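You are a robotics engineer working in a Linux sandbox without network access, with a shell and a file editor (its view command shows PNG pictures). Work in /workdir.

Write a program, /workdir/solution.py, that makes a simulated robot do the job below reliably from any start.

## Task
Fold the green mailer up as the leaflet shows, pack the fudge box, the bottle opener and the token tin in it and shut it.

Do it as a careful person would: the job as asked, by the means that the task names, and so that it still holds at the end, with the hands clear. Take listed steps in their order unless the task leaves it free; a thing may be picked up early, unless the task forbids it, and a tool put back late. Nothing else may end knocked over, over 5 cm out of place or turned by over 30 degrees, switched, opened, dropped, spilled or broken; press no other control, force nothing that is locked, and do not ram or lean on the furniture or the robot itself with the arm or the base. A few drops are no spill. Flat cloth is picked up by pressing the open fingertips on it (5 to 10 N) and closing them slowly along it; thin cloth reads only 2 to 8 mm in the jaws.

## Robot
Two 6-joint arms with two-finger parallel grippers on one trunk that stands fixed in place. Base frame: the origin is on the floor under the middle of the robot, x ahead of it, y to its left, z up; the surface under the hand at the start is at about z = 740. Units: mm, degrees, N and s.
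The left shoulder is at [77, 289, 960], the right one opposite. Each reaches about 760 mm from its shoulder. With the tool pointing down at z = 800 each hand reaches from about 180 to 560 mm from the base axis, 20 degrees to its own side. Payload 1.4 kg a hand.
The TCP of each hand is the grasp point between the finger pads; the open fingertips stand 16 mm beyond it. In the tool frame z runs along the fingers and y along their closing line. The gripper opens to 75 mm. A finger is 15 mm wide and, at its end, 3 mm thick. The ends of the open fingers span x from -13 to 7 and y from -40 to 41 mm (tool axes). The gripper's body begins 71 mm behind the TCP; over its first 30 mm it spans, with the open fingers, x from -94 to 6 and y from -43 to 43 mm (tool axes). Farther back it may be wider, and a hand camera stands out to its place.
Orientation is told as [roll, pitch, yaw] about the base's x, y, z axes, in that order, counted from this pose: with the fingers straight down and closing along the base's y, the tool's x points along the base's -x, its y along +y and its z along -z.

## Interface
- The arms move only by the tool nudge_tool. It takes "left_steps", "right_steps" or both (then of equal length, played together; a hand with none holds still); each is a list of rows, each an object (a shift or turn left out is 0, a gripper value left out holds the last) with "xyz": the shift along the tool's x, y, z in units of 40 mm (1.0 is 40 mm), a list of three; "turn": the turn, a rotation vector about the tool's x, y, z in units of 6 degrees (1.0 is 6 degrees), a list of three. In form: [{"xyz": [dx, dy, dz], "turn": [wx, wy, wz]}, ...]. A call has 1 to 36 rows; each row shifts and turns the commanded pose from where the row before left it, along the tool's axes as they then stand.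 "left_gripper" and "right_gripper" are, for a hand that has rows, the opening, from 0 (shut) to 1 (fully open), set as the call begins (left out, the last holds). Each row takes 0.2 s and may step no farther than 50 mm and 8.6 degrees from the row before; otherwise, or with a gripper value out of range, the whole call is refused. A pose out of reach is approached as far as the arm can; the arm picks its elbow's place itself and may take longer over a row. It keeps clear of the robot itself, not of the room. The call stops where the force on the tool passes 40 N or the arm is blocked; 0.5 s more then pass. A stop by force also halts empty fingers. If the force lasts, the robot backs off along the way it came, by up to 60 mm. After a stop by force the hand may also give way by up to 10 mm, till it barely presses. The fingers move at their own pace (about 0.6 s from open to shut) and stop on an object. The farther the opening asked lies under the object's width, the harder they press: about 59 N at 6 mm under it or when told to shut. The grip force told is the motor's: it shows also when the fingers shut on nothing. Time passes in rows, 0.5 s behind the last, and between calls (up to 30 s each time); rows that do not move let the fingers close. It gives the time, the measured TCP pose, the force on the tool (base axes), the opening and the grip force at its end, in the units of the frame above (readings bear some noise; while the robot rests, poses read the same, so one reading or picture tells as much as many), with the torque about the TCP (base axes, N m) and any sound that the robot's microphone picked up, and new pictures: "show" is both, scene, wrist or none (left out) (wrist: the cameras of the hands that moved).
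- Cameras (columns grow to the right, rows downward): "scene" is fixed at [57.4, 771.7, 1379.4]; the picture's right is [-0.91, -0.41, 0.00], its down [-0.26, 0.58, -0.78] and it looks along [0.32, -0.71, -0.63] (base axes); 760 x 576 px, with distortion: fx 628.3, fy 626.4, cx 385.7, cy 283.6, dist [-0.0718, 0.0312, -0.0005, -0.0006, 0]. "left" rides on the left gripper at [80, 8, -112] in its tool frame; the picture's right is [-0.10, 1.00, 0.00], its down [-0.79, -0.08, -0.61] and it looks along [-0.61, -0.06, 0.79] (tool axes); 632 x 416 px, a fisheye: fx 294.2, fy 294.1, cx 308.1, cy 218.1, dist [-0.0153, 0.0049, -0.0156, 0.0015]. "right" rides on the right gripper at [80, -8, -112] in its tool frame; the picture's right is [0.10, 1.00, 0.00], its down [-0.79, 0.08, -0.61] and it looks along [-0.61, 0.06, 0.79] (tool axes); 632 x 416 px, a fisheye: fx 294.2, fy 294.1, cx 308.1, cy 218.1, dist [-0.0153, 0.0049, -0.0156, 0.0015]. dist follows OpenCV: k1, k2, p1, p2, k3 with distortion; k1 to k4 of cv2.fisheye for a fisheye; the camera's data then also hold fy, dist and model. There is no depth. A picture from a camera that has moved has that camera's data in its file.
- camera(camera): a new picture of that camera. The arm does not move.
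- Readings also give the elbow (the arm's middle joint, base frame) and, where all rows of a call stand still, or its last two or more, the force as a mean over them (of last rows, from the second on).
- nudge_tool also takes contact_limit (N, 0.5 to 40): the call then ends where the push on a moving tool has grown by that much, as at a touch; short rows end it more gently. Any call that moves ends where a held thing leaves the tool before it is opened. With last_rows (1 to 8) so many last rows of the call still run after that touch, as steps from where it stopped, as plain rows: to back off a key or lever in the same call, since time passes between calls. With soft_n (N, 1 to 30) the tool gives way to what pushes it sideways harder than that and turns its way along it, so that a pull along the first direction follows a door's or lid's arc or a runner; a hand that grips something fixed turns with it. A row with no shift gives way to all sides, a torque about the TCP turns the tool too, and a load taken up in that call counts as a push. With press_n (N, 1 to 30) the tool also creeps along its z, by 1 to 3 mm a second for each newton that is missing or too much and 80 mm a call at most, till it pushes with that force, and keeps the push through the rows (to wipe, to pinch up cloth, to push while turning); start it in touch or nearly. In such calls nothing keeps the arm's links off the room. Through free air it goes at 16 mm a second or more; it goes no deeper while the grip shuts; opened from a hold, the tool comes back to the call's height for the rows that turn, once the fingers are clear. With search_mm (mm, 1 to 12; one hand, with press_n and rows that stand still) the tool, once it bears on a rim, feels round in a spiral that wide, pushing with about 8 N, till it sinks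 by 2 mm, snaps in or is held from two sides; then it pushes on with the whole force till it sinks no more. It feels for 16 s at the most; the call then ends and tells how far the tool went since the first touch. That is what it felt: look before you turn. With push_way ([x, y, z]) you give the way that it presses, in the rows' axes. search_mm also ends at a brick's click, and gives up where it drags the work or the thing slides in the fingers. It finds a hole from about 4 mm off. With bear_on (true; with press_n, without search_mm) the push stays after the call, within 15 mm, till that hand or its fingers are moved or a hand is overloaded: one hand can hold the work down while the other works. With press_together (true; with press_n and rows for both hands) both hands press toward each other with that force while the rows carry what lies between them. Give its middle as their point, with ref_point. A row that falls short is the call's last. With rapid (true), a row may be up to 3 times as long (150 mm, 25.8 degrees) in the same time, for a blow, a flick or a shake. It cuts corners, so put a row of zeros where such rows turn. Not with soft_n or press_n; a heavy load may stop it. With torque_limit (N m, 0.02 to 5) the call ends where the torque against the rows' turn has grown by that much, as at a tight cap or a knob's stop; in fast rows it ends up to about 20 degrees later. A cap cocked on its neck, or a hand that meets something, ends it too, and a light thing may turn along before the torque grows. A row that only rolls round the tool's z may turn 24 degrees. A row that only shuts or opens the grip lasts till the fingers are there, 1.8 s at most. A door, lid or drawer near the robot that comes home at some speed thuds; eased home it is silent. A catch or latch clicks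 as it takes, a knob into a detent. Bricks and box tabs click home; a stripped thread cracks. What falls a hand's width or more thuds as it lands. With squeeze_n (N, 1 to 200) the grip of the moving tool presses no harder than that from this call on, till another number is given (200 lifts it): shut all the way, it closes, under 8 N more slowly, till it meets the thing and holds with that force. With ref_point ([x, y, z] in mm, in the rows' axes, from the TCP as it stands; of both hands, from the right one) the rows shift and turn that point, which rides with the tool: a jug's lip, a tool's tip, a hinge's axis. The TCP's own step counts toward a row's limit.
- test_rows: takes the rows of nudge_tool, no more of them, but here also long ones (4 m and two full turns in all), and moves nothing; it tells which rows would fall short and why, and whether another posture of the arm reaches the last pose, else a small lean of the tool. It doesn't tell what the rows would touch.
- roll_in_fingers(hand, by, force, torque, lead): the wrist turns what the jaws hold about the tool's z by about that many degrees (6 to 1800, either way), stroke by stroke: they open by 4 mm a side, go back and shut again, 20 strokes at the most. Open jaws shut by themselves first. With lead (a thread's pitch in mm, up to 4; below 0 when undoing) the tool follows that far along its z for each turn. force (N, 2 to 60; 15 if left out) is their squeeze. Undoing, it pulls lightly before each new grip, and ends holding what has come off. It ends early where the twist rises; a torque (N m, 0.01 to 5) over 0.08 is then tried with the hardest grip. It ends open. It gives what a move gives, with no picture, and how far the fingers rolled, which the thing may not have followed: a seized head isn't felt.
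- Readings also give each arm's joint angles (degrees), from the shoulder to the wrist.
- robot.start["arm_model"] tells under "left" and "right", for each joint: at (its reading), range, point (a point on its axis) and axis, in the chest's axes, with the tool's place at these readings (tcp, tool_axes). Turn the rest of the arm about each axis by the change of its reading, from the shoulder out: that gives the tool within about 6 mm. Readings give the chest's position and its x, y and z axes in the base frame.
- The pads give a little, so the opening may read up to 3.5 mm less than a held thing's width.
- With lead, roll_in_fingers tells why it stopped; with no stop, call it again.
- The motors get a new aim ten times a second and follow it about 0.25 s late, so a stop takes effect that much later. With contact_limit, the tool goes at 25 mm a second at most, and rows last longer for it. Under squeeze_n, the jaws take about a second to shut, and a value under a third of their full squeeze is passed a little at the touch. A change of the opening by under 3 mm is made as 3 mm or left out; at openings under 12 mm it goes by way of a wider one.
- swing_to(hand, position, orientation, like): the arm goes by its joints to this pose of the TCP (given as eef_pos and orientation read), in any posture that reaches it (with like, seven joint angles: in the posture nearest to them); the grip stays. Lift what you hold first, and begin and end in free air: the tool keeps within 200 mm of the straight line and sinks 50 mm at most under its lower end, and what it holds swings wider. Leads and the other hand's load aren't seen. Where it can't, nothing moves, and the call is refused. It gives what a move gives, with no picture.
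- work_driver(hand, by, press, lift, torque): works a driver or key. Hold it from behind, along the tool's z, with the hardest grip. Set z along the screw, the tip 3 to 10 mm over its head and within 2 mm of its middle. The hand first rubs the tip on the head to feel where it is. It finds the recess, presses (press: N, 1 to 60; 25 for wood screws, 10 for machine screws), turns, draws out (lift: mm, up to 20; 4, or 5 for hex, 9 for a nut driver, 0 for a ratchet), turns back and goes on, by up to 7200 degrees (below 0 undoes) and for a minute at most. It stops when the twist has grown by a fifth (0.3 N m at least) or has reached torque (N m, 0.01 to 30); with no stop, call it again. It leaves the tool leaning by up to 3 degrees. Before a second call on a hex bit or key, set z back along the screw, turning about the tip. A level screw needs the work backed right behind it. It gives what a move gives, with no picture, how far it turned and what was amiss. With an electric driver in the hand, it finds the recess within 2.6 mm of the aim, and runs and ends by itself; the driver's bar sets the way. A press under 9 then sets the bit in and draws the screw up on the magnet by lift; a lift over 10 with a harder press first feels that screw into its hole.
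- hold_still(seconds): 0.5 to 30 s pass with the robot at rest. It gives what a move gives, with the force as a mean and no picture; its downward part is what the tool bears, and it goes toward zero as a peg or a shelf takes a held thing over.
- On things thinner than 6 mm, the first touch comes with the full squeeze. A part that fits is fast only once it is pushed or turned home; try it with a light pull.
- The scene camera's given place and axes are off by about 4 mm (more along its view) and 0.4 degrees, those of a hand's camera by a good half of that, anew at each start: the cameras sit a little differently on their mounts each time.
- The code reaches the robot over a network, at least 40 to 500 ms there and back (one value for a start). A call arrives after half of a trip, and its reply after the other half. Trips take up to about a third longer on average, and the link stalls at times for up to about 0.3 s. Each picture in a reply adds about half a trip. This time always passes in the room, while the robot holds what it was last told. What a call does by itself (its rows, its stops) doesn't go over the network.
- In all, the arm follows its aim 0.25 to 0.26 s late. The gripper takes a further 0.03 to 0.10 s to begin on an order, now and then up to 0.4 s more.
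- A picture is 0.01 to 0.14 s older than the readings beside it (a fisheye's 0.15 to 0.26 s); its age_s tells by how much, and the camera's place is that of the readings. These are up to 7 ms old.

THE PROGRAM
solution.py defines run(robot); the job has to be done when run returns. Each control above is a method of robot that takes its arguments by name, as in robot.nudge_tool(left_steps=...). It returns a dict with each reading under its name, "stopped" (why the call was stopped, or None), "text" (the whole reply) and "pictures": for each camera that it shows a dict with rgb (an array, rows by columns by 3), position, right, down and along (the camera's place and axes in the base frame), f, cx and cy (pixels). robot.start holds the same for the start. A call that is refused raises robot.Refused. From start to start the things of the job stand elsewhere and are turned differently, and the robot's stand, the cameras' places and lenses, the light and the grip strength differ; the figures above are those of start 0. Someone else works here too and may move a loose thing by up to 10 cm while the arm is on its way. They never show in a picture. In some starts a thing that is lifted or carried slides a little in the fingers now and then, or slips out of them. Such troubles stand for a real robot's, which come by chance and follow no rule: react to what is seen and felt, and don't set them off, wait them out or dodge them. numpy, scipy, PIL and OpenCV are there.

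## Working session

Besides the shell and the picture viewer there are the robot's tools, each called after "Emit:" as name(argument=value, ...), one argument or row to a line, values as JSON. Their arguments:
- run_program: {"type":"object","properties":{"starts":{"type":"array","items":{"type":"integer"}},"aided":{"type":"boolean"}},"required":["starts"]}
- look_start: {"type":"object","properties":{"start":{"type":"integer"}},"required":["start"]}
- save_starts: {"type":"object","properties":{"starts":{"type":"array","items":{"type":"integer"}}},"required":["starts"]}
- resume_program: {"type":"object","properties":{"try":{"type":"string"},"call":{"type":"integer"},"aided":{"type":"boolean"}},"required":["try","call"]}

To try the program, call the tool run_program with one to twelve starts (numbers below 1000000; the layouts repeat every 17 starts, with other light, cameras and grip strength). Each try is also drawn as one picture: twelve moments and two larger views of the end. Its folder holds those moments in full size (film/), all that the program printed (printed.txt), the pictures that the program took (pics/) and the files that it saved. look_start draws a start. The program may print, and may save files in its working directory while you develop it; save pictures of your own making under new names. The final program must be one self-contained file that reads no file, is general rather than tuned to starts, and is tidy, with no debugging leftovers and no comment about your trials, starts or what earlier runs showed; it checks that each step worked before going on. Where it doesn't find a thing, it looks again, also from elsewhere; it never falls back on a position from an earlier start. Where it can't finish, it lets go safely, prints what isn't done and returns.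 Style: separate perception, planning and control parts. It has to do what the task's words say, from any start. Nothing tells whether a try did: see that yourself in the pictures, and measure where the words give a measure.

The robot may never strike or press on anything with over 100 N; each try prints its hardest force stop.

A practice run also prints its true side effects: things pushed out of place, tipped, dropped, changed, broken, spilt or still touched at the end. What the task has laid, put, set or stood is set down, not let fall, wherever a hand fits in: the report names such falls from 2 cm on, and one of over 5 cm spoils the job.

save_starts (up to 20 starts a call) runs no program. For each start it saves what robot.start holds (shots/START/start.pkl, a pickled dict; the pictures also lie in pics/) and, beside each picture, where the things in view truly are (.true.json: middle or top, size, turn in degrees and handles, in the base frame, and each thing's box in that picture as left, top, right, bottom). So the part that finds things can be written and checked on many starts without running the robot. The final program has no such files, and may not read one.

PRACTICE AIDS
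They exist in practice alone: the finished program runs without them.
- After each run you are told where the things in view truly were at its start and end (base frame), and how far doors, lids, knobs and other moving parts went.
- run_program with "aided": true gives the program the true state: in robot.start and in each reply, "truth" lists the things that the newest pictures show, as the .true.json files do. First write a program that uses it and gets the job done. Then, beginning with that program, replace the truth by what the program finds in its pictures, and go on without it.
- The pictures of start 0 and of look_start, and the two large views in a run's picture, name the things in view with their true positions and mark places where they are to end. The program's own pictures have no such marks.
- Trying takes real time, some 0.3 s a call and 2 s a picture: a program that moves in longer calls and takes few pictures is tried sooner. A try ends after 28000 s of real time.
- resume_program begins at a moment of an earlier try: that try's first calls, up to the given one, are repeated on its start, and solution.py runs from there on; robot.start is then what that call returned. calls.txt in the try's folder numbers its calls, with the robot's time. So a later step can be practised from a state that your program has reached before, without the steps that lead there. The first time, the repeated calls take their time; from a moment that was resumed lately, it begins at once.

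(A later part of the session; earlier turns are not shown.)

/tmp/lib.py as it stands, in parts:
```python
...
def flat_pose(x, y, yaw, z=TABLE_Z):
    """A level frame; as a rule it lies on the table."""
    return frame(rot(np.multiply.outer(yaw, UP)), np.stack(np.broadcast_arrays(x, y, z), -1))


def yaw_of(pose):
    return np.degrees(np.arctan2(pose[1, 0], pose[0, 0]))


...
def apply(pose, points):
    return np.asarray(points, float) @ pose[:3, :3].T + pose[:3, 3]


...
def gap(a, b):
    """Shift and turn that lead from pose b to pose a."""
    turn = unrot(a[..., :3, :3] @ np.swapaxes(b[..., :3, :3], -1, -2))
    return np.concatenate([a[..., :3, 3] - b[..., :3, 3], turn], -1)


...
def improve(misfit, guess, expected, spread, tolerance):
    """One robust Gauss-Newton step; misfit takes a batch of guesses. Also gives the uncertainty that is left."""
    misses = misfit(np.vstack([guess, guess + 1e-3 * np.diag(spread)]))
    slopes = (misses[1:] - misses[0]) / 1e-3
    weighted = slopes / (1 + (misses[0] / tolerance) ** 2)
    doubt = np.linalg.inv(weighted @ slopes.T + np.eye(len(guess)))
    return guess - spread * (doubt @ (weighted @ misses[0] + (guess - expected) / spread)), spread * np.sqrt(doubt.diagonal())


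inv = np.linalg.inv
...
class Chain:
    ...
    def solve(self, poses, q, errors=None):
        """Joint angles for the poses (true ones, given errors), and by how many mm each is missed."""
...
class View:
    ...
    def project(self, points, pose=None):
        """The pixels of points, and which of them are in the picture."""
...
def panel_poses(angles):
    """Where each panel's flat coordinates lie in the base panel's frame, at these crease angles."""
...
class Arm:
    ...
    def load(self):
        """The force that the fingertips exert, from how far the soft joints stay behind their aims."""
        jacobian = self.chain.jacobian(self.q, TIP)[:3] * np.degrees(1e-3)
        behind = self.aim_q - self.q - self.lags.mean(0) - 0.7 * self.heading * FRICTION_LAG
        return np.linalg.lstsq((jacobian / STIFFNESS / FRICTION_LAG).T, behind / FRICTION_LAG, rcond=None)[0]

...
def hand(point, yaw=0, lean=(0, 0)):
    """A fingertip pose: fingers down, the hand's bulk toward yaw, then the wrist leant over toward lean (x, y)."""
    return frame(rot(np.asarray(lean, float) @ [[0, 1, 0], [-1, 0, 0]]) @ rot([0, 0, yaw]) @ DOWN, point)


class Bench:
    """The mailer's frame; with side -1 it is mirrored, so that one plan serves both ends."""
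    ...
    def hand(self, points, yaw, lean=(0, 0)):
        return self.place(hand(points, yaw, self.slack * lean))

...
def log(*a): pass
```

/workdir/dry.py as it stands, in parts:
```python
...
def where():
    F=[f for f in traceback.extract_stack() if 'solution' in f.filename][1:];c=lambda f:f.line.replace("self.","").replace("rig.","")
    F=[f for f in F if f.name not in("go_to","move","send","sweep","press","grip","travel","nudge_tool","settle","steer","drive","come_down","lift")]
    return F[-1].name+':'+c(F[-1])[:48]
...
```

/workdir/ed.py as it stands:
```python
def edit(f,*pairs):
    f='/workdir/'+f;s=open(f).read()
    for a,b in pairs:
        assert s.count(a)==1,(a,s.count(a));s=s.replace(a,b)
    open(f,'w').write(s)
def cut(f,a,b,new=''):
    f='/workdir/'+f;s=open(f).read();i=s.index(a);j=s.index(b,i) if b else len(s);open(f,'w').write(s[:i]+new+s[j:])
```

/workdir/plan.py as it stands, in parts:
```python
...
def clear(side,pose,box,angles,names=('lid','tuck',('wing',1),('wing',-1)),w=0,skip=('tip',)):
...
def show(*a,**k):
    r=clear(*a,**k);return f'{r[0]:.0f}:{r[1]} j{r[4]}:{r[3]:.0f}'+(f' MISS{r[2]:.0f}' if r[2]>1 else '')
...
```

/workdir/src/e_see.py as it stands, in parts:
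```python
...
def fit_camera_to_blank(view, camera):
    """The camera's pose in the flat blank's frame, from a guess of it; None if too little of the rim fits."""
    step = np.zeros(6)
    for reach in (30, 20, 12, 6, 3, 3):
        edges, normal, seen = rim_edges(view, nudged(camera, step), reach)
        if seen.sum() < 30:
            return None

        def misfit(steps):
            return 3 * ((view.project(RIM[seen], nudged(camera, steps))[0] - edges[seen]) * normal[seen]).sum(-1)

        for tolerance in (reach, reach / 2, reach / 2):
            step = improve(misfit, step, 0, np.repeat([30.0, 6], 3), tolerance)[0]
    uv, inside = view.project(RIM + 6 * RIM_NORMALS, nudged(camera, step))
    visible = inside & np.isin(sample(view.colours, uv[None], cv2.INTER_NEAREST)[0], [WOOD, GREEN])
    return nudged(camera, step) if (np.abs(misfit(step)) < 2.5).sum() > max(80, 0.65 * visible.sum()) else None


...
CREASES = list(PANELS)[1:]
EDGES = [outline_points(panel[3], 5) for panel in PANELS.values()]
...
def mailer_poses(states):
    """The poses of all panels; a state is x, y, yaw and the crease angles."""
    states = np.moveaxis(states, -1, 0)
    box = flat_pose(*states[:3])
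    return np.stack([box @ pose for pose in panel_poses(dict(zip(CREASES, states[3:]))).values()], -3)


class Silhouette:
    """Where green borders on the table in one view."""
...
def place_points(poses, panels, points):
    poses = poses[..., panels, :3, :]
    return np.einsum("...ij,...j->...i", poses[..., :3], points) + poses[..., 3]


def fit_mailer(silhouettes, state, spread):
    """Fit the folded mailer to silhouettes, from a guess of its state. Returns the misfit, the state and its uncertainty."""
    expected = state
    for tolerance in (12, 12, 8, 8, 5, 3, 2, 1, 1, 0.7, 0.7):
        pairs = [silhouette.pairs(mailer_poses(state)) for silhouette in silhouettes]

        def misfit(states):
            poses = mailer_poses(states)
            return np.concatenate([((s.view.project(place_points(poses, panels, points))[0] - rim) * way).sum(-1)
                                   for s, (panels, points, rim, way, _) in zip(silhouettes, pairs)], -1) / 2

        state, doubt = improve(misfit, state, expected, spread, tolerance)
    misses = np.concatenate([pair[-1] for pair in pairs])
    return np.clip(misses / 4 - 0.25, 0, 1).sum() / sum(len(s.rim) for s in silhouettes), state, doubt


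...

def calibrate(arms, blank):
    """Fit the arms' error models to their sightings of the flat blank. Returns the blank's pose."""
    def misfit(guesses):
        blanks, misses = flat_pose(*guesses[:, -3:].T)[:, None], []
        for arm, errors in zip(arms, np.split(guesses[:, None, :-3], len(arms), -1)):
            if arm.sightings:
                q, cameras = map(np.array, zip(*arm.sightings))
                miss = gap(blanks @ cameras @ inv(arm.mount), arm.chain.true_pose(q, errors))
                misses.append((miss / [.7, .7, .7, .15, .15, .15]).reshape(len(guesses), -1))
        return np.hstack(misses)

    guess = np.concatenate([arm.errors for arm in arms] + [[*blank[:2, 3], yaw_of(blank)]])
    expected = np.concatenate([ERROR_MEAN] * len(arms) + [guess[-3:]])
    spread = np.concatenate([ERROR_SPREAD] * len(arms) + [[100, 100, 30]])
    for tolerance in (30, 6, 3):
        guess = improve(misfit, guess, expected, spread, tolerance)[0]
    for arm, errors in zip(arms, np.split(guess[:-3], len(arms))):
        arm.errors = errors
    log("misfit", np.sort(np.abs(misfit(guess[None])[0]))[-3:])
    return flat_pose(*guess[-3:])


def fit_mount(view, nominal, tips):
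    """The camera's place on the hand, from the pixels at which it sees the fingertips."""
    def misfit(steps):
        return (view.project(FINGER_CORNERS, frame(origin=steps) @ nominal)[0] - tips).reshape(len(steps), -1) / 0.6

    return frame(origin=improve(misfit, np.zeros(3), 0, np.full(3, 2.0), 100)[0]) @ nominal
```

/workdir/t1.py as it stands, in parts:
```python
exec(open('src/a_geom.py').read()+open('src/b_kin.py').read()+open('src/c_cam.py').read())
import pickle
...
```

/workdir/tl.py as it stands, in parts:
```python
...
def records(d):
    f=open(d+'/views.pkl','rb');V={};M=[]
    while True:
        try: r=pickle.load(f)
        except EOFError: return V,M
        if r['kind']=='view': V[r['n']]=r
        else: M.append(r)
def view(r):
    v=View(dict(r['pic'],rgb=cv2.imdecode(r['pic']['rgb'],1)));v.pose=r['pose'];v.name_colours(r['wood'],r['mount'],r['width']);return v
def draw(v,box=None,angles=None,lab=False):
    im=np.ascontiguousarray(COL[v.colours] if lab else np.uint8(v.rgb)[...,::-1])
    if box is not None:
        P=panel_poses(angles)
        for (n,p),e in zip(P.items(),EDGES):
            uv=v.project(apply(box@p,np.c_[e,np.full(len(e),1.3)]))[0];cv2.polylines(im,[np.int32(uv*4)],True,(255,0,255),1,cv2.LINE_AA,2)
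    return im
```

```bash
cd /workdir; python3 - <<'E'
from ed import *
cut('src/e_see.py','def fit_mailer(','def calibrate(','''def mismatch(silhouettes, state):
    """How many rim points the mailer misses in this state."""
    misses = np.concatenate([silhouette.pairs(mailer_poses(state))[-1] for silhouette in silhouettes])
    return np.clip(misses / 4 - 0.25, 0, 1).sum()


def fit_mailer(silhouettes, expected, spread):
    """Fit the folded mailer to silhouettes, from a guess of its state."""
    state = expected
    for tolerance in (12, 12, 8, 8, 5, 3, 2, 1, 1, 0.7, 0.7):
        pairs = [silhouette.pairs(mailer_poses(state)) for silhouette in silhouettes]

        def misfit(states):
            poses = mailer_poses(states)
            return np.concatenate([((s.view.project(place_points(poses, panels, points))[0] - rim) * way).sum(-1)
                                   for s, (panels, points, rim, way, _) in zip(silhouettes, pairs)], -1) / 2

        state = improve(misfit, state, expected, spread, tolerance)
    return state


def measure_mailer(views, box, angles, changes):
    """The mailer's pose and crease angles, or None. changes: the angles that the last step was meant to leave."""
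    silhouettes = [s for s in map(Silhouette, views) if len(s.rim) > 20]
    points = sum(len(s.rim) for s in silhouettes)
    before, after = (np.array([*box[:2, 3], yaw_of(box)] + [a[name] for name in CREASES]) for a in (angles, {**angles, **changes}))
    spread = np.array([30, 30, 15] + [30.0 if name in changes else 2.0 for name in CREASES])
    guesses = [after] + [before + share * (after - before) for share in (0, 0.7, 0.35) if changes]
    guesses += [after + np.pad(step, (0, len(CREASES))) for step in np.vstack([np.diag([60, 60, 25]), -np.diag([60, 60, 25])])]
    least, best = 0.35 * points, None
    for number, guess in enumerate(guesses if silhouettes else []):
        state = fit_mailer(silhouettes, guess, spread)
        missed = mismatch(silhouettes, state)
        if missed < least:
            least, best = missed, state
        if least < 0.05 * points and (number or not changes):
            break
    log("fit", round(least / (points + 1e-9), 3), [len(s.rim) for s in silhouettes])
    if best is None:
        return None
    for crease in range(len(best) - 1, 2, -1):   # what the silhouettes do not show stays as expected
        plain = np.where(np.arange(len(best)) == crease, after, best)
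        if mismatch(silhouettes, plain) < least + 2.5:
            best = plain
    return flat_pose(*best[:3]), dict(zip(CREASES, best[3:]))


''')
edit('src/a_geom.py',('''    """One robust Gauss-Newton step; misfit takes a batch of guesses. Also gives the uncertainty that is left."""''','''    """One robust Gauss-Newton step; misfit takes a batch of guesses."""'''),
('''    doubt = np.linalg.inv(weighted @ slopes.T + np.eye(len(guess)))
    return guess - spread * (doubt @ (weighted @ misses[0] + (guess - expected) / spread)), spread * np.sqrt(doubt.diagonal())''',
'''    pull = weighted @ misses[0] + (guess - expected) / spread
    return guess - spread * np.linalg.solve(weighted @ slopes.T + np.eye(len(guess)), pull)'''))
edit('src/e_see.py',('np.repeat([30.0, 6], 3), tolerance)[0]','np.repeat([30.0, 6], 3), tolerance)'),('expected, spread, tolerance)[0]','expected, spread, tolerance)'),('np.full(3, 2.0), 100)[0])','np.full(3, 2.0), 100))'))
E
grep -n "improve(" src/*.py; ./mk -16 0 99 nodry
cat > ev.py <<'E'
"""re-run measure_mailer on recorded views: ev.py RUNGLOB [stage prefix...]"""
import sys;sys.path.insert(0,'/workdir');from tl import *
import lib
def short(k): return k if isinstance(k,str) else 'LxR'[k[1]+1]+''.join(w[0] for w in k[0].split())
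msg=[];lib.log=lambda *a:msg.append(a)
for d in sorted(glob.glob('/workdir/runs/'+sys.argv[1]+'*')):
    V,M=records(d);print('#',d[-12:])
    for m in M:
        if len(sys.argv)>2 and m['stage'][:2] not in sys.argv[2:]: continue
        vs=[view(V[n]) for n in m['views']];t0=time.time();msg.clear();r=measure_mailer(vs,m['box'],m['angles'],m['changes'])
        if r is None: print(m['stage'],'NONE');continue
        A=m['A'];print(m['stage'][:14],msg[0][1],gap(r[0],m['M'])[[0,1,5]] if m['M'] is not None else '',' '.join(f"{short(k)}:{r[1][k]:.0f}/{A[k]:.0f}" if k in A else f"{short(k)}:{r[1][k]:.0f}/?" for k in CREASES if (k in A and abs(r[1][k]-A[k])>2.5) or (k not in A and k in m['changes'])),f'{time.time()-t0:.1f}s')
E
python3 ev.py 048 02 03 04 05 06 07 08
```

```text
src/a_geom.py:93:def improve(misfit, guess, expected, spread, tolerance):
src/e_see.py:91:            step = improve(misfit, step, 0, np.repeat([30.0, 6], 3), tolerance)
src/e_see.py:187:        state = improve(misfit, state, expected, spread, tolerance)
src/e_see.py:232:        guess = improve(misfit, guess, expected, spread, tolerance)
src/e_see.py:244:    return frame(origin=improve(misfit, np.zeros(3), 0, np.full(3, 2.0), 100)) @ nominal
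# /048_start36
02 loosen the  0.002 [-0.7 -1.1 -0.4]  0.3s
03 loosen the  0.002 [-0.2  1.  -0. ]  0.3s
03 loosen the  0.002 [-0.2  0.5  0. ]  0.3s
04 raise the b 0.017 [-2.4  1.1 -0.6] Rbe:-41/? 0.3s
05 raise the f 0.012 [-2.   1.1 -0.4]  0.3s
06 turn the ma 0.011 [-2.2  0.7 -0.3]  0.3s
06 turn the ma 0.014 [-1.8  0.9 -0.3]  0.3s
06 turn the ma 0.015 [-2.3  1.  -0.4]  0.3s
# /048_start41
02 loosen the  0.004 [-0.3 -0.6 -0.3] front:16/19 0.3s
03 loosen the  0.002 [0.  0.8 0.1] front:16/19 tuck:21/24 0.3s
04 raise the b 0.008 [-1.1 -0.7 -0.1] tuck:21/19 Rbe:-38/? 0.4s
05 raise the f 0.026 [-0.2  0.5 -0. ]  0.3s
06 turn the ma 0.029 [-1.3  0.5  0.6] front:88/? 0.4s
07 fold the ri 0.044 [0.9 0.1 0.3] front:82/? back:82/? Rfe:80/83 0.3s
08 fold the le 0.054 [-0.  -0.6 -0.6] front:85/? back:82/? Lfe:355/80 Rbe:82/78 1.2s
08 fold the le 0.043 [ 1.5 -0.4 -0.6] front:85/? back:82/? Lfe:80/84 Rbe:82/78 0.4s
08 fold the le 0.05 [ 0.9 -0.9 -0.4] front:85/? back:81/? Lfe:80/85 Lo:-3/0 Lt:2/-0 Li:3/-0 Rbe:81/78 0.3s
# /048_start46
02 loosen the  0.002 [ 1.4 -0.9 -0.8]  0.3s
02 loosen the  0.005 [ 1.  -1.4 -1. ]  0.3s
03 loosen the  0.003 [ 1.  -0.5 -0.6]  0.3s
04 raise the b 0.022 [-0.6 -0.9 -0.3] lid:-3/-0 0.3s
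05 raise the f 0.015 [-0.1 -0.7 -0.9] back:93/90 lid:-5/-0 tuck:19/16 Rfe:-25/-28 0.3s
06 turn the ma 0.019 [ 0.8  1.  -0.2] front:88/? Rfe:-25/-28 0.3s
07 fold the ri 0.023 [ 1.   0.1 -0.2] front:82/? back:83/? 0.3s
07 fold the ri 0.02 [ 0.6 -0.2 -0.3] front:81/? back:81/? Rfe:80/83 0.3s
07 fold the ri 0.016 [ 1.2  0.6 -0.5] front:81/? back:81/? Rfe:80/83 0.3s
# /048_start47
02 loosen the  0.012 [-0.8 -1.1  0.2]  0.3s
03 loosen the  0.006 [-1.3  1.   0.3] Lbe:-3/0 0.3s
03 loosen the  0.008 [-0.9  0.3  0.2]  0.3s
04 raise the b 0.015 [-2.   0.4 -0.8] back:97/94 lid:-11/-6 Lw:-4/0 0.3s
05 raise the f 0.025 [-1.8  0.1 -0.6] back:97/93 lid:-12/-6 Lw:-8/0 0.3s
06 turn the ma 0.012 [-1.8  0.5  0.1] front:90/? 0.3s
07 fold the ri 0.038 [-0.8 -0.  -0.1] front:85/? back:84/? 0.3s
08 fold the le 0.05 [-0.5 -0.2  0.2] front:85/? back:83/? Lfe:80/83 Rbe:83/80 0.4s
08 fold the le 0.062 [-0.8 -0.9  0.2] front:85/? back:81/? Lfe:80/86 Rbe:82/80 1.1s
08 fold the le 0.069 [-0.5  0.2  0.4] front:85/? back:79/? Lfe:80/87 Rbe:82/80 1.1s
```

```bash
cd /workdir; cat >> tl.py <<'E'
def misses(v,box,angles,scale=2):
    s=Silhouette(v);st=np.array([*box[:2,3],yaw_of(box)]+[angles[k] for k in CREASES]);pa,pt,rim,way,m=s.pairs(mailer_poses(st))
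    im=draw(v);x0,y0=np.maximum(0,s.rim.min(0)-15).astype(int);x1,y1=(s.rim.max(0)+15).astype(int)
    im=cv2.resize(np.uint8(np.clip(im*1.4,0,255)),None,fx=scale,fy=scale,interpolation=cv2.INTER_CUBIC);P=panel_poses(angles)
    for (n,p),e in zip(P.items(),EDGES):
        uv=v.project(apply(box@p,np.c_[e,np.full(len(e),1.3)]))[0];cv2.polylines(im,[np.int32((uv+.5)*4*scale)],True,(255,0,255),1,cv2.LINE_AA,2)
    uv=v.project(place_points(mailer_poses(st),pa,pt))[0]
    for a,b,k in zip(uv,rim,m):
        if k>2: cv2.line(im,tuple(np.int32((a+.5)*scale).tolist()),tuple(np.int32((b+.5)*scale).tolist()),(255,255,0),1)
    out=np.zeros((300*scale,320*scale,3),np.uint8);c=im[y0*scale:y1*scale,x0*scale:x1*scale][:300*scale,:320*scale];out[:c.shape[0],:c.shape[1]]=c;return out
E
cat > /tmp/t.py <<'E'
import sys;sys.path.insert(0,'/workdir');from tl import *
V,M=records('runs/048_start41');m=[x for x in M if x['stage'].startswith('08')][0]
vs=[view(V[n]) for n in m['views']];b,a=measure_mailer(vs,m['box'],m['angles'],m['changes']);print({k:round(x) for k,x in a.items()})
a[('front ear',-1)]=80
cv2.imwrite('pics/a.png',np.hstack([misses(v,b,a) for v in vs]))
E
python3 /tmp/t.py
```

```text
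{'front': 85, 'back': 82, 'lid': -12, 'tuck': 20, ('front ear', -1): 355, ('back ear', -1): 24, ('outer', -1): -1, ('top', -1): 1, ('inner', -1): 1, ('wing', -1): 0, ('front ear', 1): 83, ('back ear', 1): 82, ('outer', 1): -1, ('top', 1): 1, ('inner', 1): 1, ('wing', 1): 1}
```

View /workdir/pics/a.png

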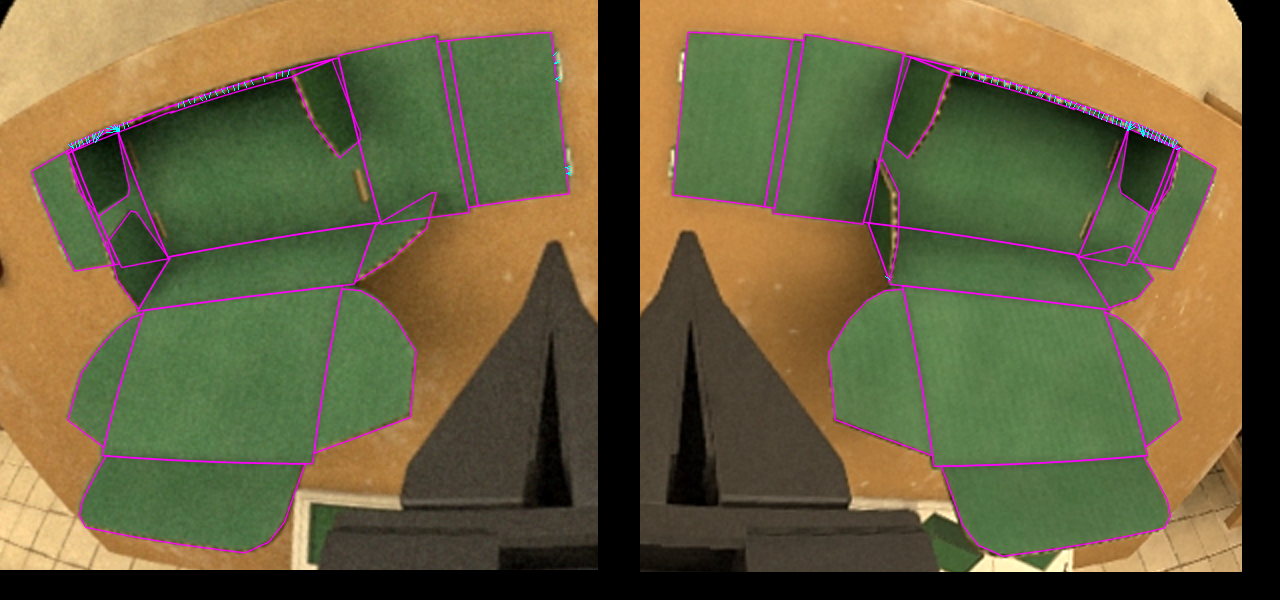

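```bash
cd /workdir; python3 - <<'E'
from ed import *
edit('src/e_see.py',('''        if mismatch(silhouettes, plain) < least + 2.5:
''','''        if abs(best - after)[crease] > 8: log("gain", CREASES[crease - 3], round(best[crease]), round(after[crease]), round(mismatch(silhouettes, plain) - least))
        if mismatch(silhouettes, plain) < least + 2.5:
'''))
E
./mk -16 0 99 nodry; sed -i 's/f.{time.time()-t0:.1f}s.)$/f"{time.time()-t0:.1f}s",[x[1:] for x in msg[1:]] or "")/' ev.py; python3 ev.py 048 02 03 04 05 06 07 08 | grep "(" | cut -c1-14,60-330
```

```text
03 loosen the , 32)]
04 raise the b', -1, -10, 203)]
05 raise the f 1), -27, -36, 4)]
05 raise the f 1), -21, -36, 15), (('front ear', -1), -21, -36, 11)]
07 fold the ri:80/83 0.3s [(('front ear', 1), 55, 80, 1)]
08 fold the leLfe:355/80 Rbe:82/78 2.2s [(('back ear', -1), 24, 80, 36), (('front ear', -1), 355, 80, 3)]
08 fold the leLfe:80/84 Rbe:82/78 0.6s [(('back ear', -1), 24, 80, 38), ('front', 171, 85, -3)]
08 fold the lefe:80/85 Lo:-3/0 Lt:2/-0 Li:3/-0 Rbe:81/78 0.4s [(('back ear', -1), 22, 80, 37), ('front', 171, 85, -3)]
02 loosen the 0, 201)]
05 raise the ftuck:19/16 Rfe:-25/-28 0.3s [(('front ear', 1), -25, -36, 11), (('front ear', -1), -27, -36, 11)]
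07 fold the ri0.3s [(('back ear', 1), 27, 80, 32), (('front ear', 1), 67, 80, 0)]
07 fold the rife:80/83 0.3s [(('back ear', 1), 26, 80, 33), (('front ear', 1), 68, 80, 1)]
07 fold the riRfe:80/83 0.3s [(('back ear', 1), 27, 80, 37), (('front ear', 1), 63, 80, 0)]
03 loosen the ', 4, 21, 45)]
08 fold the lefe:80/83 Rbe:83/80 0.4s [(('back ear', -1), 28, 80, 35), (('front ear', -1), 46, 80, -1)]
08 fold the leLfe:80/86 Rbe:82/80 1.1s [(('back ear', -1), 28, 80, 35), (('front ear', -1), 355, 80, 0)]
08 fold the leLfe:80/87 Rbe:82/80 1.1s [(('back ear', -1), 28, 80, 36), (('front ear', -1), 356, 80, 2)]
```

```bash
cd /workdir; grep -h -i "click\|heard" runs/*/log.txt | cut -c1-160 | head -20; grep -n -B3 -A2 -i "click" runs/038_start16/log.txt | cut -c1-120; grep -h -i -o "heard[^\"]*" runs/*/printed.txt | sort | uniq -c | head; python3 -c "
import pickle;s=pickle.load(open('shots/0/start.pkl','rb'));print(list(s))"
```

```text
  TXT 459.8 heard: click, click
  KEYS {'heard': 'click, click'}
  TXT 524.2 heard: click, click
  TXT 514.5 heard: click, click
  TXT 543.5 heard: thud
  TXT 810.6 heard: thud, thud, thud, thud
13-508.9 near [81.5, -18.8, 18.4] lag [5.0, -1.2, -3.1] load [-1.4, 0.6, -5.7] w 28.1 F [7, 25] L back ear=89.9 L front 
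14-511.1 shut [91.7, -17.5, 19.0] lag [3.3, -2.5, 1.0] load [0.1, -1.4, 2.0] w 8.2 F [8, 26] L back ear=89.7 L front ear
15-512.9 tilt [90.6, -18.8, 17.4] lag [4.5, -1.2, 0.2] load [1.3, -1.1, -4.7] w 9.2 F [9, 24] L back ear=89.9 L front ea
16:  TXT 514.5 heard: click, click
17-514.5 dragged [89.8, -19.4, 7.0] lag [5.2, -0.6, 1.7] load [1.5, -1.4, -16.1] w 9.6 F [20, 26] L back ear=90.0 L fron
18-516.4 open [95.6, -19.0, 18.9] lag [-0.6, -1.0, -0.9] load [-0.2, 0.0, -0.3] w 45.5 F [5, 26] L back ear=89.5 L front
['stopped', 'text', 't', 'left_eef_pos', 'left_orientation', 'left_wrist_force', 'left_ft_torque', 'left_gripper_width', 'left_grip_force', 'left_joint angles', 'left_elbow', 'right_eef_pos', 'right_orientation', 'right_wrist_force', 'right_ft_torque', 'right_gripper_width', 'right_grip_force', 'right_joint angles', 'right_elbow', 'chest position', 'chest axes', 'pictures', 'arm_model']
```

```bash
cd /workdir; cat > /tmp/t.py <<'E'
import sys;sys.path.insert(0,'/workdir');from plan import *
for X in (385,405,445):
  for side in (1,-1):
    box=flat_pose(X,0,-90);b=Bench(box,side)
    for lid in (0,):
      for y,z in((24,32),(20,32)):
        print(X,side,y,[f"{l}: "+show(side,b.hand([95,y,z],90,(lx,l)),box,{'back':88,'lid':lid,'tuck':20},w=40) for lx,l in((0,-30),(0,-35),(0,-40))])
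E
python3 /tmp/t.py; ./lg2 046 "M,lid,wing" | sed -n '/fold_wings/,/tuck_in/p' | cut -c1-170 | head -30;  ./lg2 045 "M,lid,wing" | sed -n '/fold_wings/,/tuck_in/p' | cut -c1-170 | head -30
```

```text
385 1 24 ['-30: 0:finger-lid j3:56', '-35: 9:finger-lid j3:51', '-40: 19:finger-lid j3:46']
385 1 20 ['-30: 1:j5m-tuck j3:55', '-35: 13:finger-lid j3:50', '-40: 23:finger-lid j3:46']
385 -1 24 ['-30: 0:finger-lid j3:56', '-35: 9:finger-lid j3:51', '-40: 19:finger-lid j3:46']
385 -1 20 ['-30: 1:j5m-tuck j3:55', '-35: 13:finger-lid j3:50', '-40: 23:finger-lid j3:46']
405 1 24 ['-30: 0:finger-lid j3:61', '-35: 9:finger-lid j3:55', '-40: 19:finger-lid j3:50']
405 1 20 ['-30: 0:j5m-tuck j3:60', '-35: 13:finger-lid j3:55', '-40: 23:finger-lid j3:50']
405 -1 24 ['-30: 0:finger-lid j3:61', '-35: 9:finger-lid j3:55', '-40: 19:finger-lid j3:50']
405 -1 20 ['-30: 1:j5m-tuck j3:60', '-35: 13:finger-lid j3:55', '-40: 23:finger-lid j3:50']
445 1 24 ['-30: 0:finger-lid j3:71', '-35: 9:finger-lid j3:65', '-40: 19:finger-lid j3:59']
445 1 20 ['-30: 0:j5m-tuck j3:69', '-35: 13:finger-lid j3:64', '-40: 23:finger-lid j3:58']
445 -1 24 ['-30: 0:finger-lid j3:71', '-35: 9:finger-lid j3:65', '-40: 19:finger-lid j3:59']
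445 -1 20 ['-30: 0:j5m-tuck j3:69', '-35: 13:finger-lid j3:64', '-40: 23:finger-lid j3:58']
```

```bash
cd /workdir; grep -l " wing \[" runs/*/log.txt; r=$(grep -l " wing \[" runs/*/log.txt | tail -1 | cut -c6-8); ./lg2 $r "M,lid,wing,tuck,back" | grep -v TXT | cut -c1-200 | head -48
```

```text
runs/039_start16/log.txt
runs/041_start16/log.txt
# 041_start16
== pack 0 532.0
true [599 433 748] 173 0
fudge box at [-440.5 194.3 0] -96.0
aside fudge box [470 384] True
546.1 at item [2.7 -0.2 9.4] lag [0.3 0.2 -2] w 74.9 F [2 5] L back ear=89.5 M=[397 -4 741 -91 0] tuck flap=18.3
549.4 gripped [4.6 1.2 4.1] lag [-1.6 -1.2 3.3] w 47.5 F [9 5] 
true [472 383 748] 173 0
fudge box at [-388.2 68.2 0] -96.0
568.4 at item [2.5 -0.8 5.5] lag [0.5 0.8 -0] w 74.6 F [2 3] back=89.2
571.5 gripped [3.9 -0.6 2.9] lag [-0.9 0.6 2.6] w 47.5 F [2 3] 
578.9 above [-29.7 0.2 88.7] lag [-2.2 1.4 2.2] w 47.5 F [6 3] lid=-10.3
588.7 in [-31.3 16.7 31.4] lag [-0.5 0.4 1.7] w 47.5 F [7 2] 
590.6 down [-30.8 21 12.9] lag [-1 1.9 -2.2] w 47.5 F [8 2] 
true [419 22 751] 89 0
fudge box at [-26.4 21.5 0] -180.0
== pack 1 595.4
true [699 -274 748] -14 0
bottle opener at [264.7 306.7 0] 77.0
aside bottle opener [470 -384] False
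613.5 on item [7.7 5.5 21.5] lag [-4.4 -4.5 2.1] w 0 F [6 5] back=89.3
true [474 -380 748] -23 0
bottle opener at [374.6 83.6 0] 68.0
630.1 at item [-6 -0.3 7.1] lag [-3 0.3 -1.6] w 54.1 F [3 1] 
633.4 gripped [-6.9 -0.9 5] lag [-2.1 0.9 0.5] w 23.4 F [3 3] 
642 above [-12.8 -25.5 87.7] lag [-0.3 4.4 1.8] w 23.4 F [2 8] 
651.7 in [-12.6 -23.4 26.8] lag [-0.4 2.3 2.9] w 23.4 F [3 3] 
653.7 down [-12 -23.3 8.2] lag [-1.1 2.2 -1.6] w 23.4 F [2 4] 
true [373 16 751] 89 0
bottle opener at [-19.6 -24.3 0] -180.0
== pack 2 658.9
true [587 -212 748] 62 0
token tin at [204.7 193.6 0] 153.0
aside token tin [470 -348] True
675.7 at item [-0.6 0.9 10.5] lag [-0.9 1.7 -2.2] w 74.9 F [2 2] M=[396 -4 741 -91 0]
678.8 gripped [-0.4 0.9 10.1] lag [-1.1 1.7 -1.8] w 51.5 F [2 5] 
true [469 -348 748] 61 0
token tin at [342.7 78 0] 152.0
700.4 at item [-2.3 -3.4 5.3] lag [-0.5 2.4 0.2] w 73.3 F [1 1] 
703.5 gripped [-2.3 -3.1 5.1] lag [-0.6 2.1 0.4] w 51.8 F [1 3] 
709.8 above [56.9 -2.8 92] lag [-0.7 1.9 2.2] w 51.8 F [1 5] 
718 in [58.2 14.8 36.1] lag [-2 0.7 0.5] w 51.8 F [1 3] 
719.8 down [58.3 20.9 14.8] lag [-2.1 0.7 -0.4] w 51.8 F [1 6] 
true [418 -58 751] 69 0
token tin at [53.6 21.9 0] 160.0
== crease_lid 725.5
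736.7 creasing [25.8 84.8 225] lag [-0.8 -0.7 -2.6] w 0 F [1 7] back=89.4 lid=-9 tuck flap=18.7
738.5 creasing [26.1 31 214.8] lag [-1.1 -4.3 -2] w 0 F [0 7] back=91.1 lid=4.7 tuck flap=22.9
```

```bash
cd /workdir; ./lg2 041 "M,lid,wing,tuck,back" | grep -v TXT | cut -c1-200 | sed -n 49,75p; ./lg2 047 "M,lid,wing,tuck,back" | grep -v TXT | cut -c1-170 | head -60
```

```text
740.4 creasing [23.1 9.4 174.5] lag [1.9 -12.5 -9] w 0 F [1 7] back=91.2 lid=23.6 tuck flap=23.3
742 creasing [20.1 -22 137.6] lag [4.9 4.3 -10.3] w 0 F [1 5] L lid wing=-2.4 M=[407 -3 741 -87 0] lid=52.2 tuck flap=22.9
743.6 creasing [21.6 -35.2 103.5] lag [3.4 10.1 -4.2] w 0 F [0 4] L lid wing=-14.3 M=[410 -3 741 -86 0] R lid wing=-12.9 lid=71.3
745.1 creasing [20.7 -28 73] lag [4.3 -1.5 1.3] w 0 F [0 6] M=[413 -3 741 -85 0] R lid wing=-24.5 lid=87.3 tuck flap=22.2
750.9 held R lid wing=-24.7 lid=87.4 tuck flap=20.4
755.8 located L lid wing=-11.3 M=[413 -3 742 -85 0] R lid wing=-11.3 lid=53.5 tuck flap=20.3
== fold_wings 755.8
765 wing [122.1 8.6 111.8] lag [-0.1 -0.9 1.4] w 69.6 F [4 5] 
765 wing [123.4 7.1 109.1] lag [-1.4 0.6 4.1] w 70.3 F [4 5] 
768.5 wing [122.1 14.3 117] lag [-0.1 0.7 3] w 2 F [5 6] M=[429 -1 742 -90 0] lid=38.8
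768.5 wing [125.9 15.4 116.8] lag [-3.9 -0.4 3.2] w 2 F [5 6] 
770.8 wing [122.7 47.6 130.4] lag [-0.7 -2.4 4] w 2 F [6 6] M=[430 0 745 -90 3] lid=16.5
770.8 wing [125.9 48.8 128.3] lag [-3.9 -3.6 6.1] w 2 F [6 6] 
773.7 wing [112.3 20.1 125.4] lag [-2.8 -1.1 3.5] w 2 F [6 4] L lid wing=53 M=[426 6 743 -93 1] R lid wing=44.5 lid=14.2 tuck flap=17.8
773.7 wing [108.9 13.1 123.5] lag [0.6 5.9 5.4] w 2.3 F [6 4] 
776.5 wing [85.3 10.7 124.6] lag [-1.3 0.4 2.6] w 2 F [6 6] L lid wing=92.6 M=[432 0 741 -88 0] R lid wing=96.5 lid=12.3 tuck flap=-5.7
776.5 wing [82.8 14.1 122.1] lag [1.2 -3 5.1] w 2 F [6 6] 
778.3 wing [84.2 -2.8 114.3] lag [-0.2 1.9 1.3] w 2 F [7 5] L lid wing=93.7 M=[428 0 742 -90 0] R lid wing=95.1 lid=22.8 tuck flap=-5.8
778.3 wing [83 -2.3 112.1] lag [0.9 1.4 3.5] w 2 F [7 5] 
780.2 wing [83.8 -12.6 98.5] lag [1.4 1 0.8] w 2 F [6 2] L lid wing=92 M=[428 -1 742 -90 0] R lid wing=93.6 lid=37.4
780.2 wing [84.9 -11.1 97.3] lag [0.2 -0.5 2] w 2 F [6 2] 
782.4 let go [84.4 -39 110.1] lag [-0.1 -1.4 -2.6] w 15.8 F [6 6] L lid wing=85.5 M=[422 0 741 -91 0] R lid wing=84.3 lid=32.7 tuck flap=3.7
782.4 let go [85 -37.2 110.7] lag [-0.7 -2.6 -1.2] w 15.8 F [6 6] 
784.6 located L lid wing=85.3 M=[420 -10 741 -87 0] R lid wing=84 lid=32.4 tuck flap=3.9
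== tuck_in 784.6
STOP None ['right hand out of reach approached as far as the arm can: row 6 (row 6: the arm would meet the other arm; short by 12 mm and 0 degrees)']
STOP stopped in row 4 (left hand): the arm was blocked (hand on something outside); the commanded pose is now the measured one []
# 047_start16
== tuck_in 784.6
794.9 lid down [-0.9 -53 166.7] lag [0.9 -5.5 0.3] w 0 F [6 11] L lid wing=87.9 M=[419 -10 741 -88 0] R lid wing=87.9 back=89.9 lid=47.1 tuck flap=10.6
797.3 located tuck flap=10.1
803.2 at edge [9.7 -84.6 164.2] lag [-1.8 0.1 -1.6] w 0 F [8 9] 
804.5 steer [ 0.8 -0.4  0.3] [1.2 -85.7 152.4] lag [6.7 -3.3 2.2] w 0 F [6 12] L lid wing=88 M=[420 -6 741 -89 0] R lid wing=88 lid=48.2 tuck flap=19.3
804.5 steer [0.5 0.2 0.5] [-15 64 37.7] lag [3.9 1.8 4.3] w 0 F [6 12] 
805.7 steer [ 1.6 -0.8 -0. ] [1.2 -89.6 144] lag [6.8 -3.7 -2.5] w 0 F [6 13] lid=50.3 tuck flap=22.5
805.7 steer [0.9 0.5 1. ] [-15.1 63.7 37.7] lag [4 2.2 4.3] w 0 F [6 13] 
807.2 steer [ 2.5 -0.6 -0.3] [0.9 -95.6 128.5] lag [7.3 2.1 -2] w 0 F [6 8] L lid wing=88.1 R lid wing=88.1 lid=54.6 tuck flap=26.2
807.2 steer [1.4 0.8 1.5] [-14.9 63.6 37.7] lag [3.8 2.3 4.3] w 0 F [6 8] 
808.7 steer [ 3.   0.1 -0.5] [1.4 -96.4 113] lag [7 6.1 -1.4] w 0 F [5 9] L lid wing=88.2 M=[422 -6 741 -88 0] R lid wing=88.2 lid=57.3 tuck flap=34.4
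808.7 steer [1.9 0.8 2. ] [-15.2 65.4 38.1] lag [4.1 0.4 3.9] w 0 F [5 9] 
810.1 steer [ 3.   1.2 -0.5] [1.1 -92.4 98] lag [7.4 8.9 -0.3] w 0 F [4 6] M=[423 -6 741 -88 0] lid=57.6 tuck flap=48.5
810.1 steer [2.4 0.7 2.5] [-15.4 66.6 37.8] lag [4.3 -0.8 4.2] w 0 F [4 6] 
811.5 steer [ 3.   1.  -0.5] [0.9 -72.9 87.1] lag [7.9 -2.3 0.1] w 0 F [4 10] L lid wing=88 M=[428 -6 741 -89 0] R lid wing=88 lid=53.3 tuck flap=72.3
811.5 steer [ 2.9 -0.1  3. ] [-15.4 72.2 38.2] lag [4.3 -6.4 3.8] w 0 F [4 10] 
812.7 steer [ 3.   0.3 -0.6] [2.1 -59.7 82.5] lag [6.7 -5.7 -1.3] w 0 F [3 13] lid=50 tuck flap=88.7
812.7 steer [ 3.  -0.8  3. ] [-15.2 72.1 38.3] lag [4.1 -6.3 3.7] w 0 F [3 13] 
818.5 held M=[427 -7 741 -89 0] back=90 lid=47.8 tuck flap=94.7
821 released [10.3 -115.3 130.7] lag [-2 -2.3 -2.7] w 0 F [4 11] M=[426 -7 741 -88 0] back=90.1 lid=47.5 tuck flap=53.8
825.5 located back=90.2 lid=47.3
832.5 at face [-1.6 -44.6 155.5] lag [-0.9 -1.5 -1.9] w 47.9 F [3 8] lid=47.2 tuck flap=54.7
833.7 steer [-0.1 -0.3 -0. ] [-1.9 -43.1 142.9] lag [-0.7 -2.2 -0.1] w 47.9 F [3 5] lid=49 tuck flap=68.1
833.7 steer [0.5 0.2 0.2] [-14.1 63.7 40.4] lag [4.1 1.3 1.6] w 0 F [3 5] 
835.2 steer [-0.2 -0.6 -0.3] [-1.9 -38.6 131.1] lag [-0.6 -2.6 -2.2] w 47.9 F [6 11] lid=50.7 tuck flap=83.3
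835.2 steer [1.  0.3 0.4] [-14.4 63.5 40.4] lag [4.4 1.5 1.6] w 0 F [6 11] 
836.4 steer [ 0.1 -0.6  0.1] [-4.5 -35.1 116.9] lag [2.1 -0.3 3.1] w 47.9 F [8 1] L lid wing=88.2 M=[427 -7 741 -89 0] R lid wing=88.2 lid=55.1 tuck flap=93.3
836.4 steer [1.6 0.4 0.5] [-14.9 64.2 40.7] lag [4.9 0.8 1.3] w 0 F [8 1] 
837.9 steer [ 0.3 -0.7  0.1] [-3.6 -28.4 110.3] lag [1.5 -0.5 0.1] w 47.9 F [8 2] lid=55.7 tuck flap=104.3
837.9 steer [2.2 0.5 0.7] [-15 64.3 40.7] lag [5 0.7 1.3] w 0 F [8 2] 
839.1 steer [ 0.4 -0.4  0.4] [-3.3 -28.7 98.2] lag [1.4 2 2.2] w 47.9 F [8 2] L lid wing=88.3 R lid wing=88.3 lid=61.1 tuck flap=106.4
839.1 steer [2.8 0.6 0.9] [-14.8 64.5 40.7] lag [4.8 0.5 1.3] w 0 F [8 2] 
840.3 steer [ 0.5 -0.1  0.6] [-2.1 -31.1 86.4] lag [0.2 2.7 2.2] w 47.9 F [6 3] L lid wing=88.5 R lid wing=88.5 lid=67.4 tuck flap=104.3
840.3 steer [3.  0.6 1. ] [-14.4 65.2 40.7] lag [4.4 -0.2 1.3] w 0 F [6 3] 
841.6 steer [0.4 0.1 0.4] [-1.1 -31.3 83.1] lag [-0.8 1.5 -2] w 48.2 F [7 2] M=[428 -7 741 -89 0] lid=69.4
841.6 steer [3.  0.6 1.2] [-14.4 65.4 40.5] lag [4.4 -0.4 1.5] w 0 F [7 2] 
843.2 steer [-0.  -0.6  0.2] [1.9 -31.4 80.7] lag [-0.2 -4.6 1.9] w 58.4 F [4 9] back=90.1 lid=70.5 tuck flap=102.1
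843.2 steer [ 0.5 -0.   0.3] [-14.6 65 39.8] lag [4.6 -0 2.2] w 0 F [4 9] 
844.9 steer [-0.1 -1.3  0.1] [1.5 -32.7 84.4] lag [-0.6 -6.2 -0.7] w 58.4 F [5 7] back=90.2
844.9 steer [ 1.  -0.1  0.5] [-13.9 65.7 40] lag [3.9 -0.7 2] w 0 F [5 7] 
846.5 steer [-0.3 -1.9  0.4] [2 -36.3 79.2] lag [-1.7 -5.1 2.2] w 58.4 F [5 6] L lid wing=88.7 R lid wing=88.7 lid=78.6 tuck flap=98.6
846.5 steer [ 1.5 -0.2  0.7] [-14.2 65.9 40] lag [4.2 -0.9 2] w 0 F [5 6] 
848 steer [-0.4 -2.3  1. ] [0.9 -39.5 71.8] lag [-1.1 -3.5 4.9] w 58.4 F [6 3] L lid wing=88.9 R lid wing=88.9 back=91 lid=86.3 tuck flap=93.1
848 steer [ 2.  -0.3  1. ] [-14 66 40.1] lag [4 -1 1.9] w 0 F [6 3] 
849.2 steer [-0.6 -2.7  1.4] [0.6 -40.2 66.7] lag [-1 -3.5 3.7] w 58.1 F [7 9] L lid wing=89 R lid wing=89 back=91.1 lid=91.2 tuck flap=88.4
849.2 steer [ 2.3 -0.6  1.3] [-12.4 67.2 39.6] lag [2.4 -2.2 2.4] w 0 F [7 9] 
852.8 located M=[427 -7 741 -89 0]
== shut_lid 852.8
856.8 shutting [-2.5 -33.5 80.5] lag [2.5 1.5 4.5] w 0 F [2 7] 
858.3 shutting [-6.7 -38 63.9] lag [6.7 6 8.1] w 0 F [6 7] 
859.5 shutting [-6.4 -38.5 62.1] lag [6.4 6.5 1.9] w 0 F [12 6] 
865.3 held back=91 lid=91.3 tuck flap=88.2
873.7 held back=91.1 lid=91.2 tuck flap=88.4
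873.7 located 
== end 873.7
```

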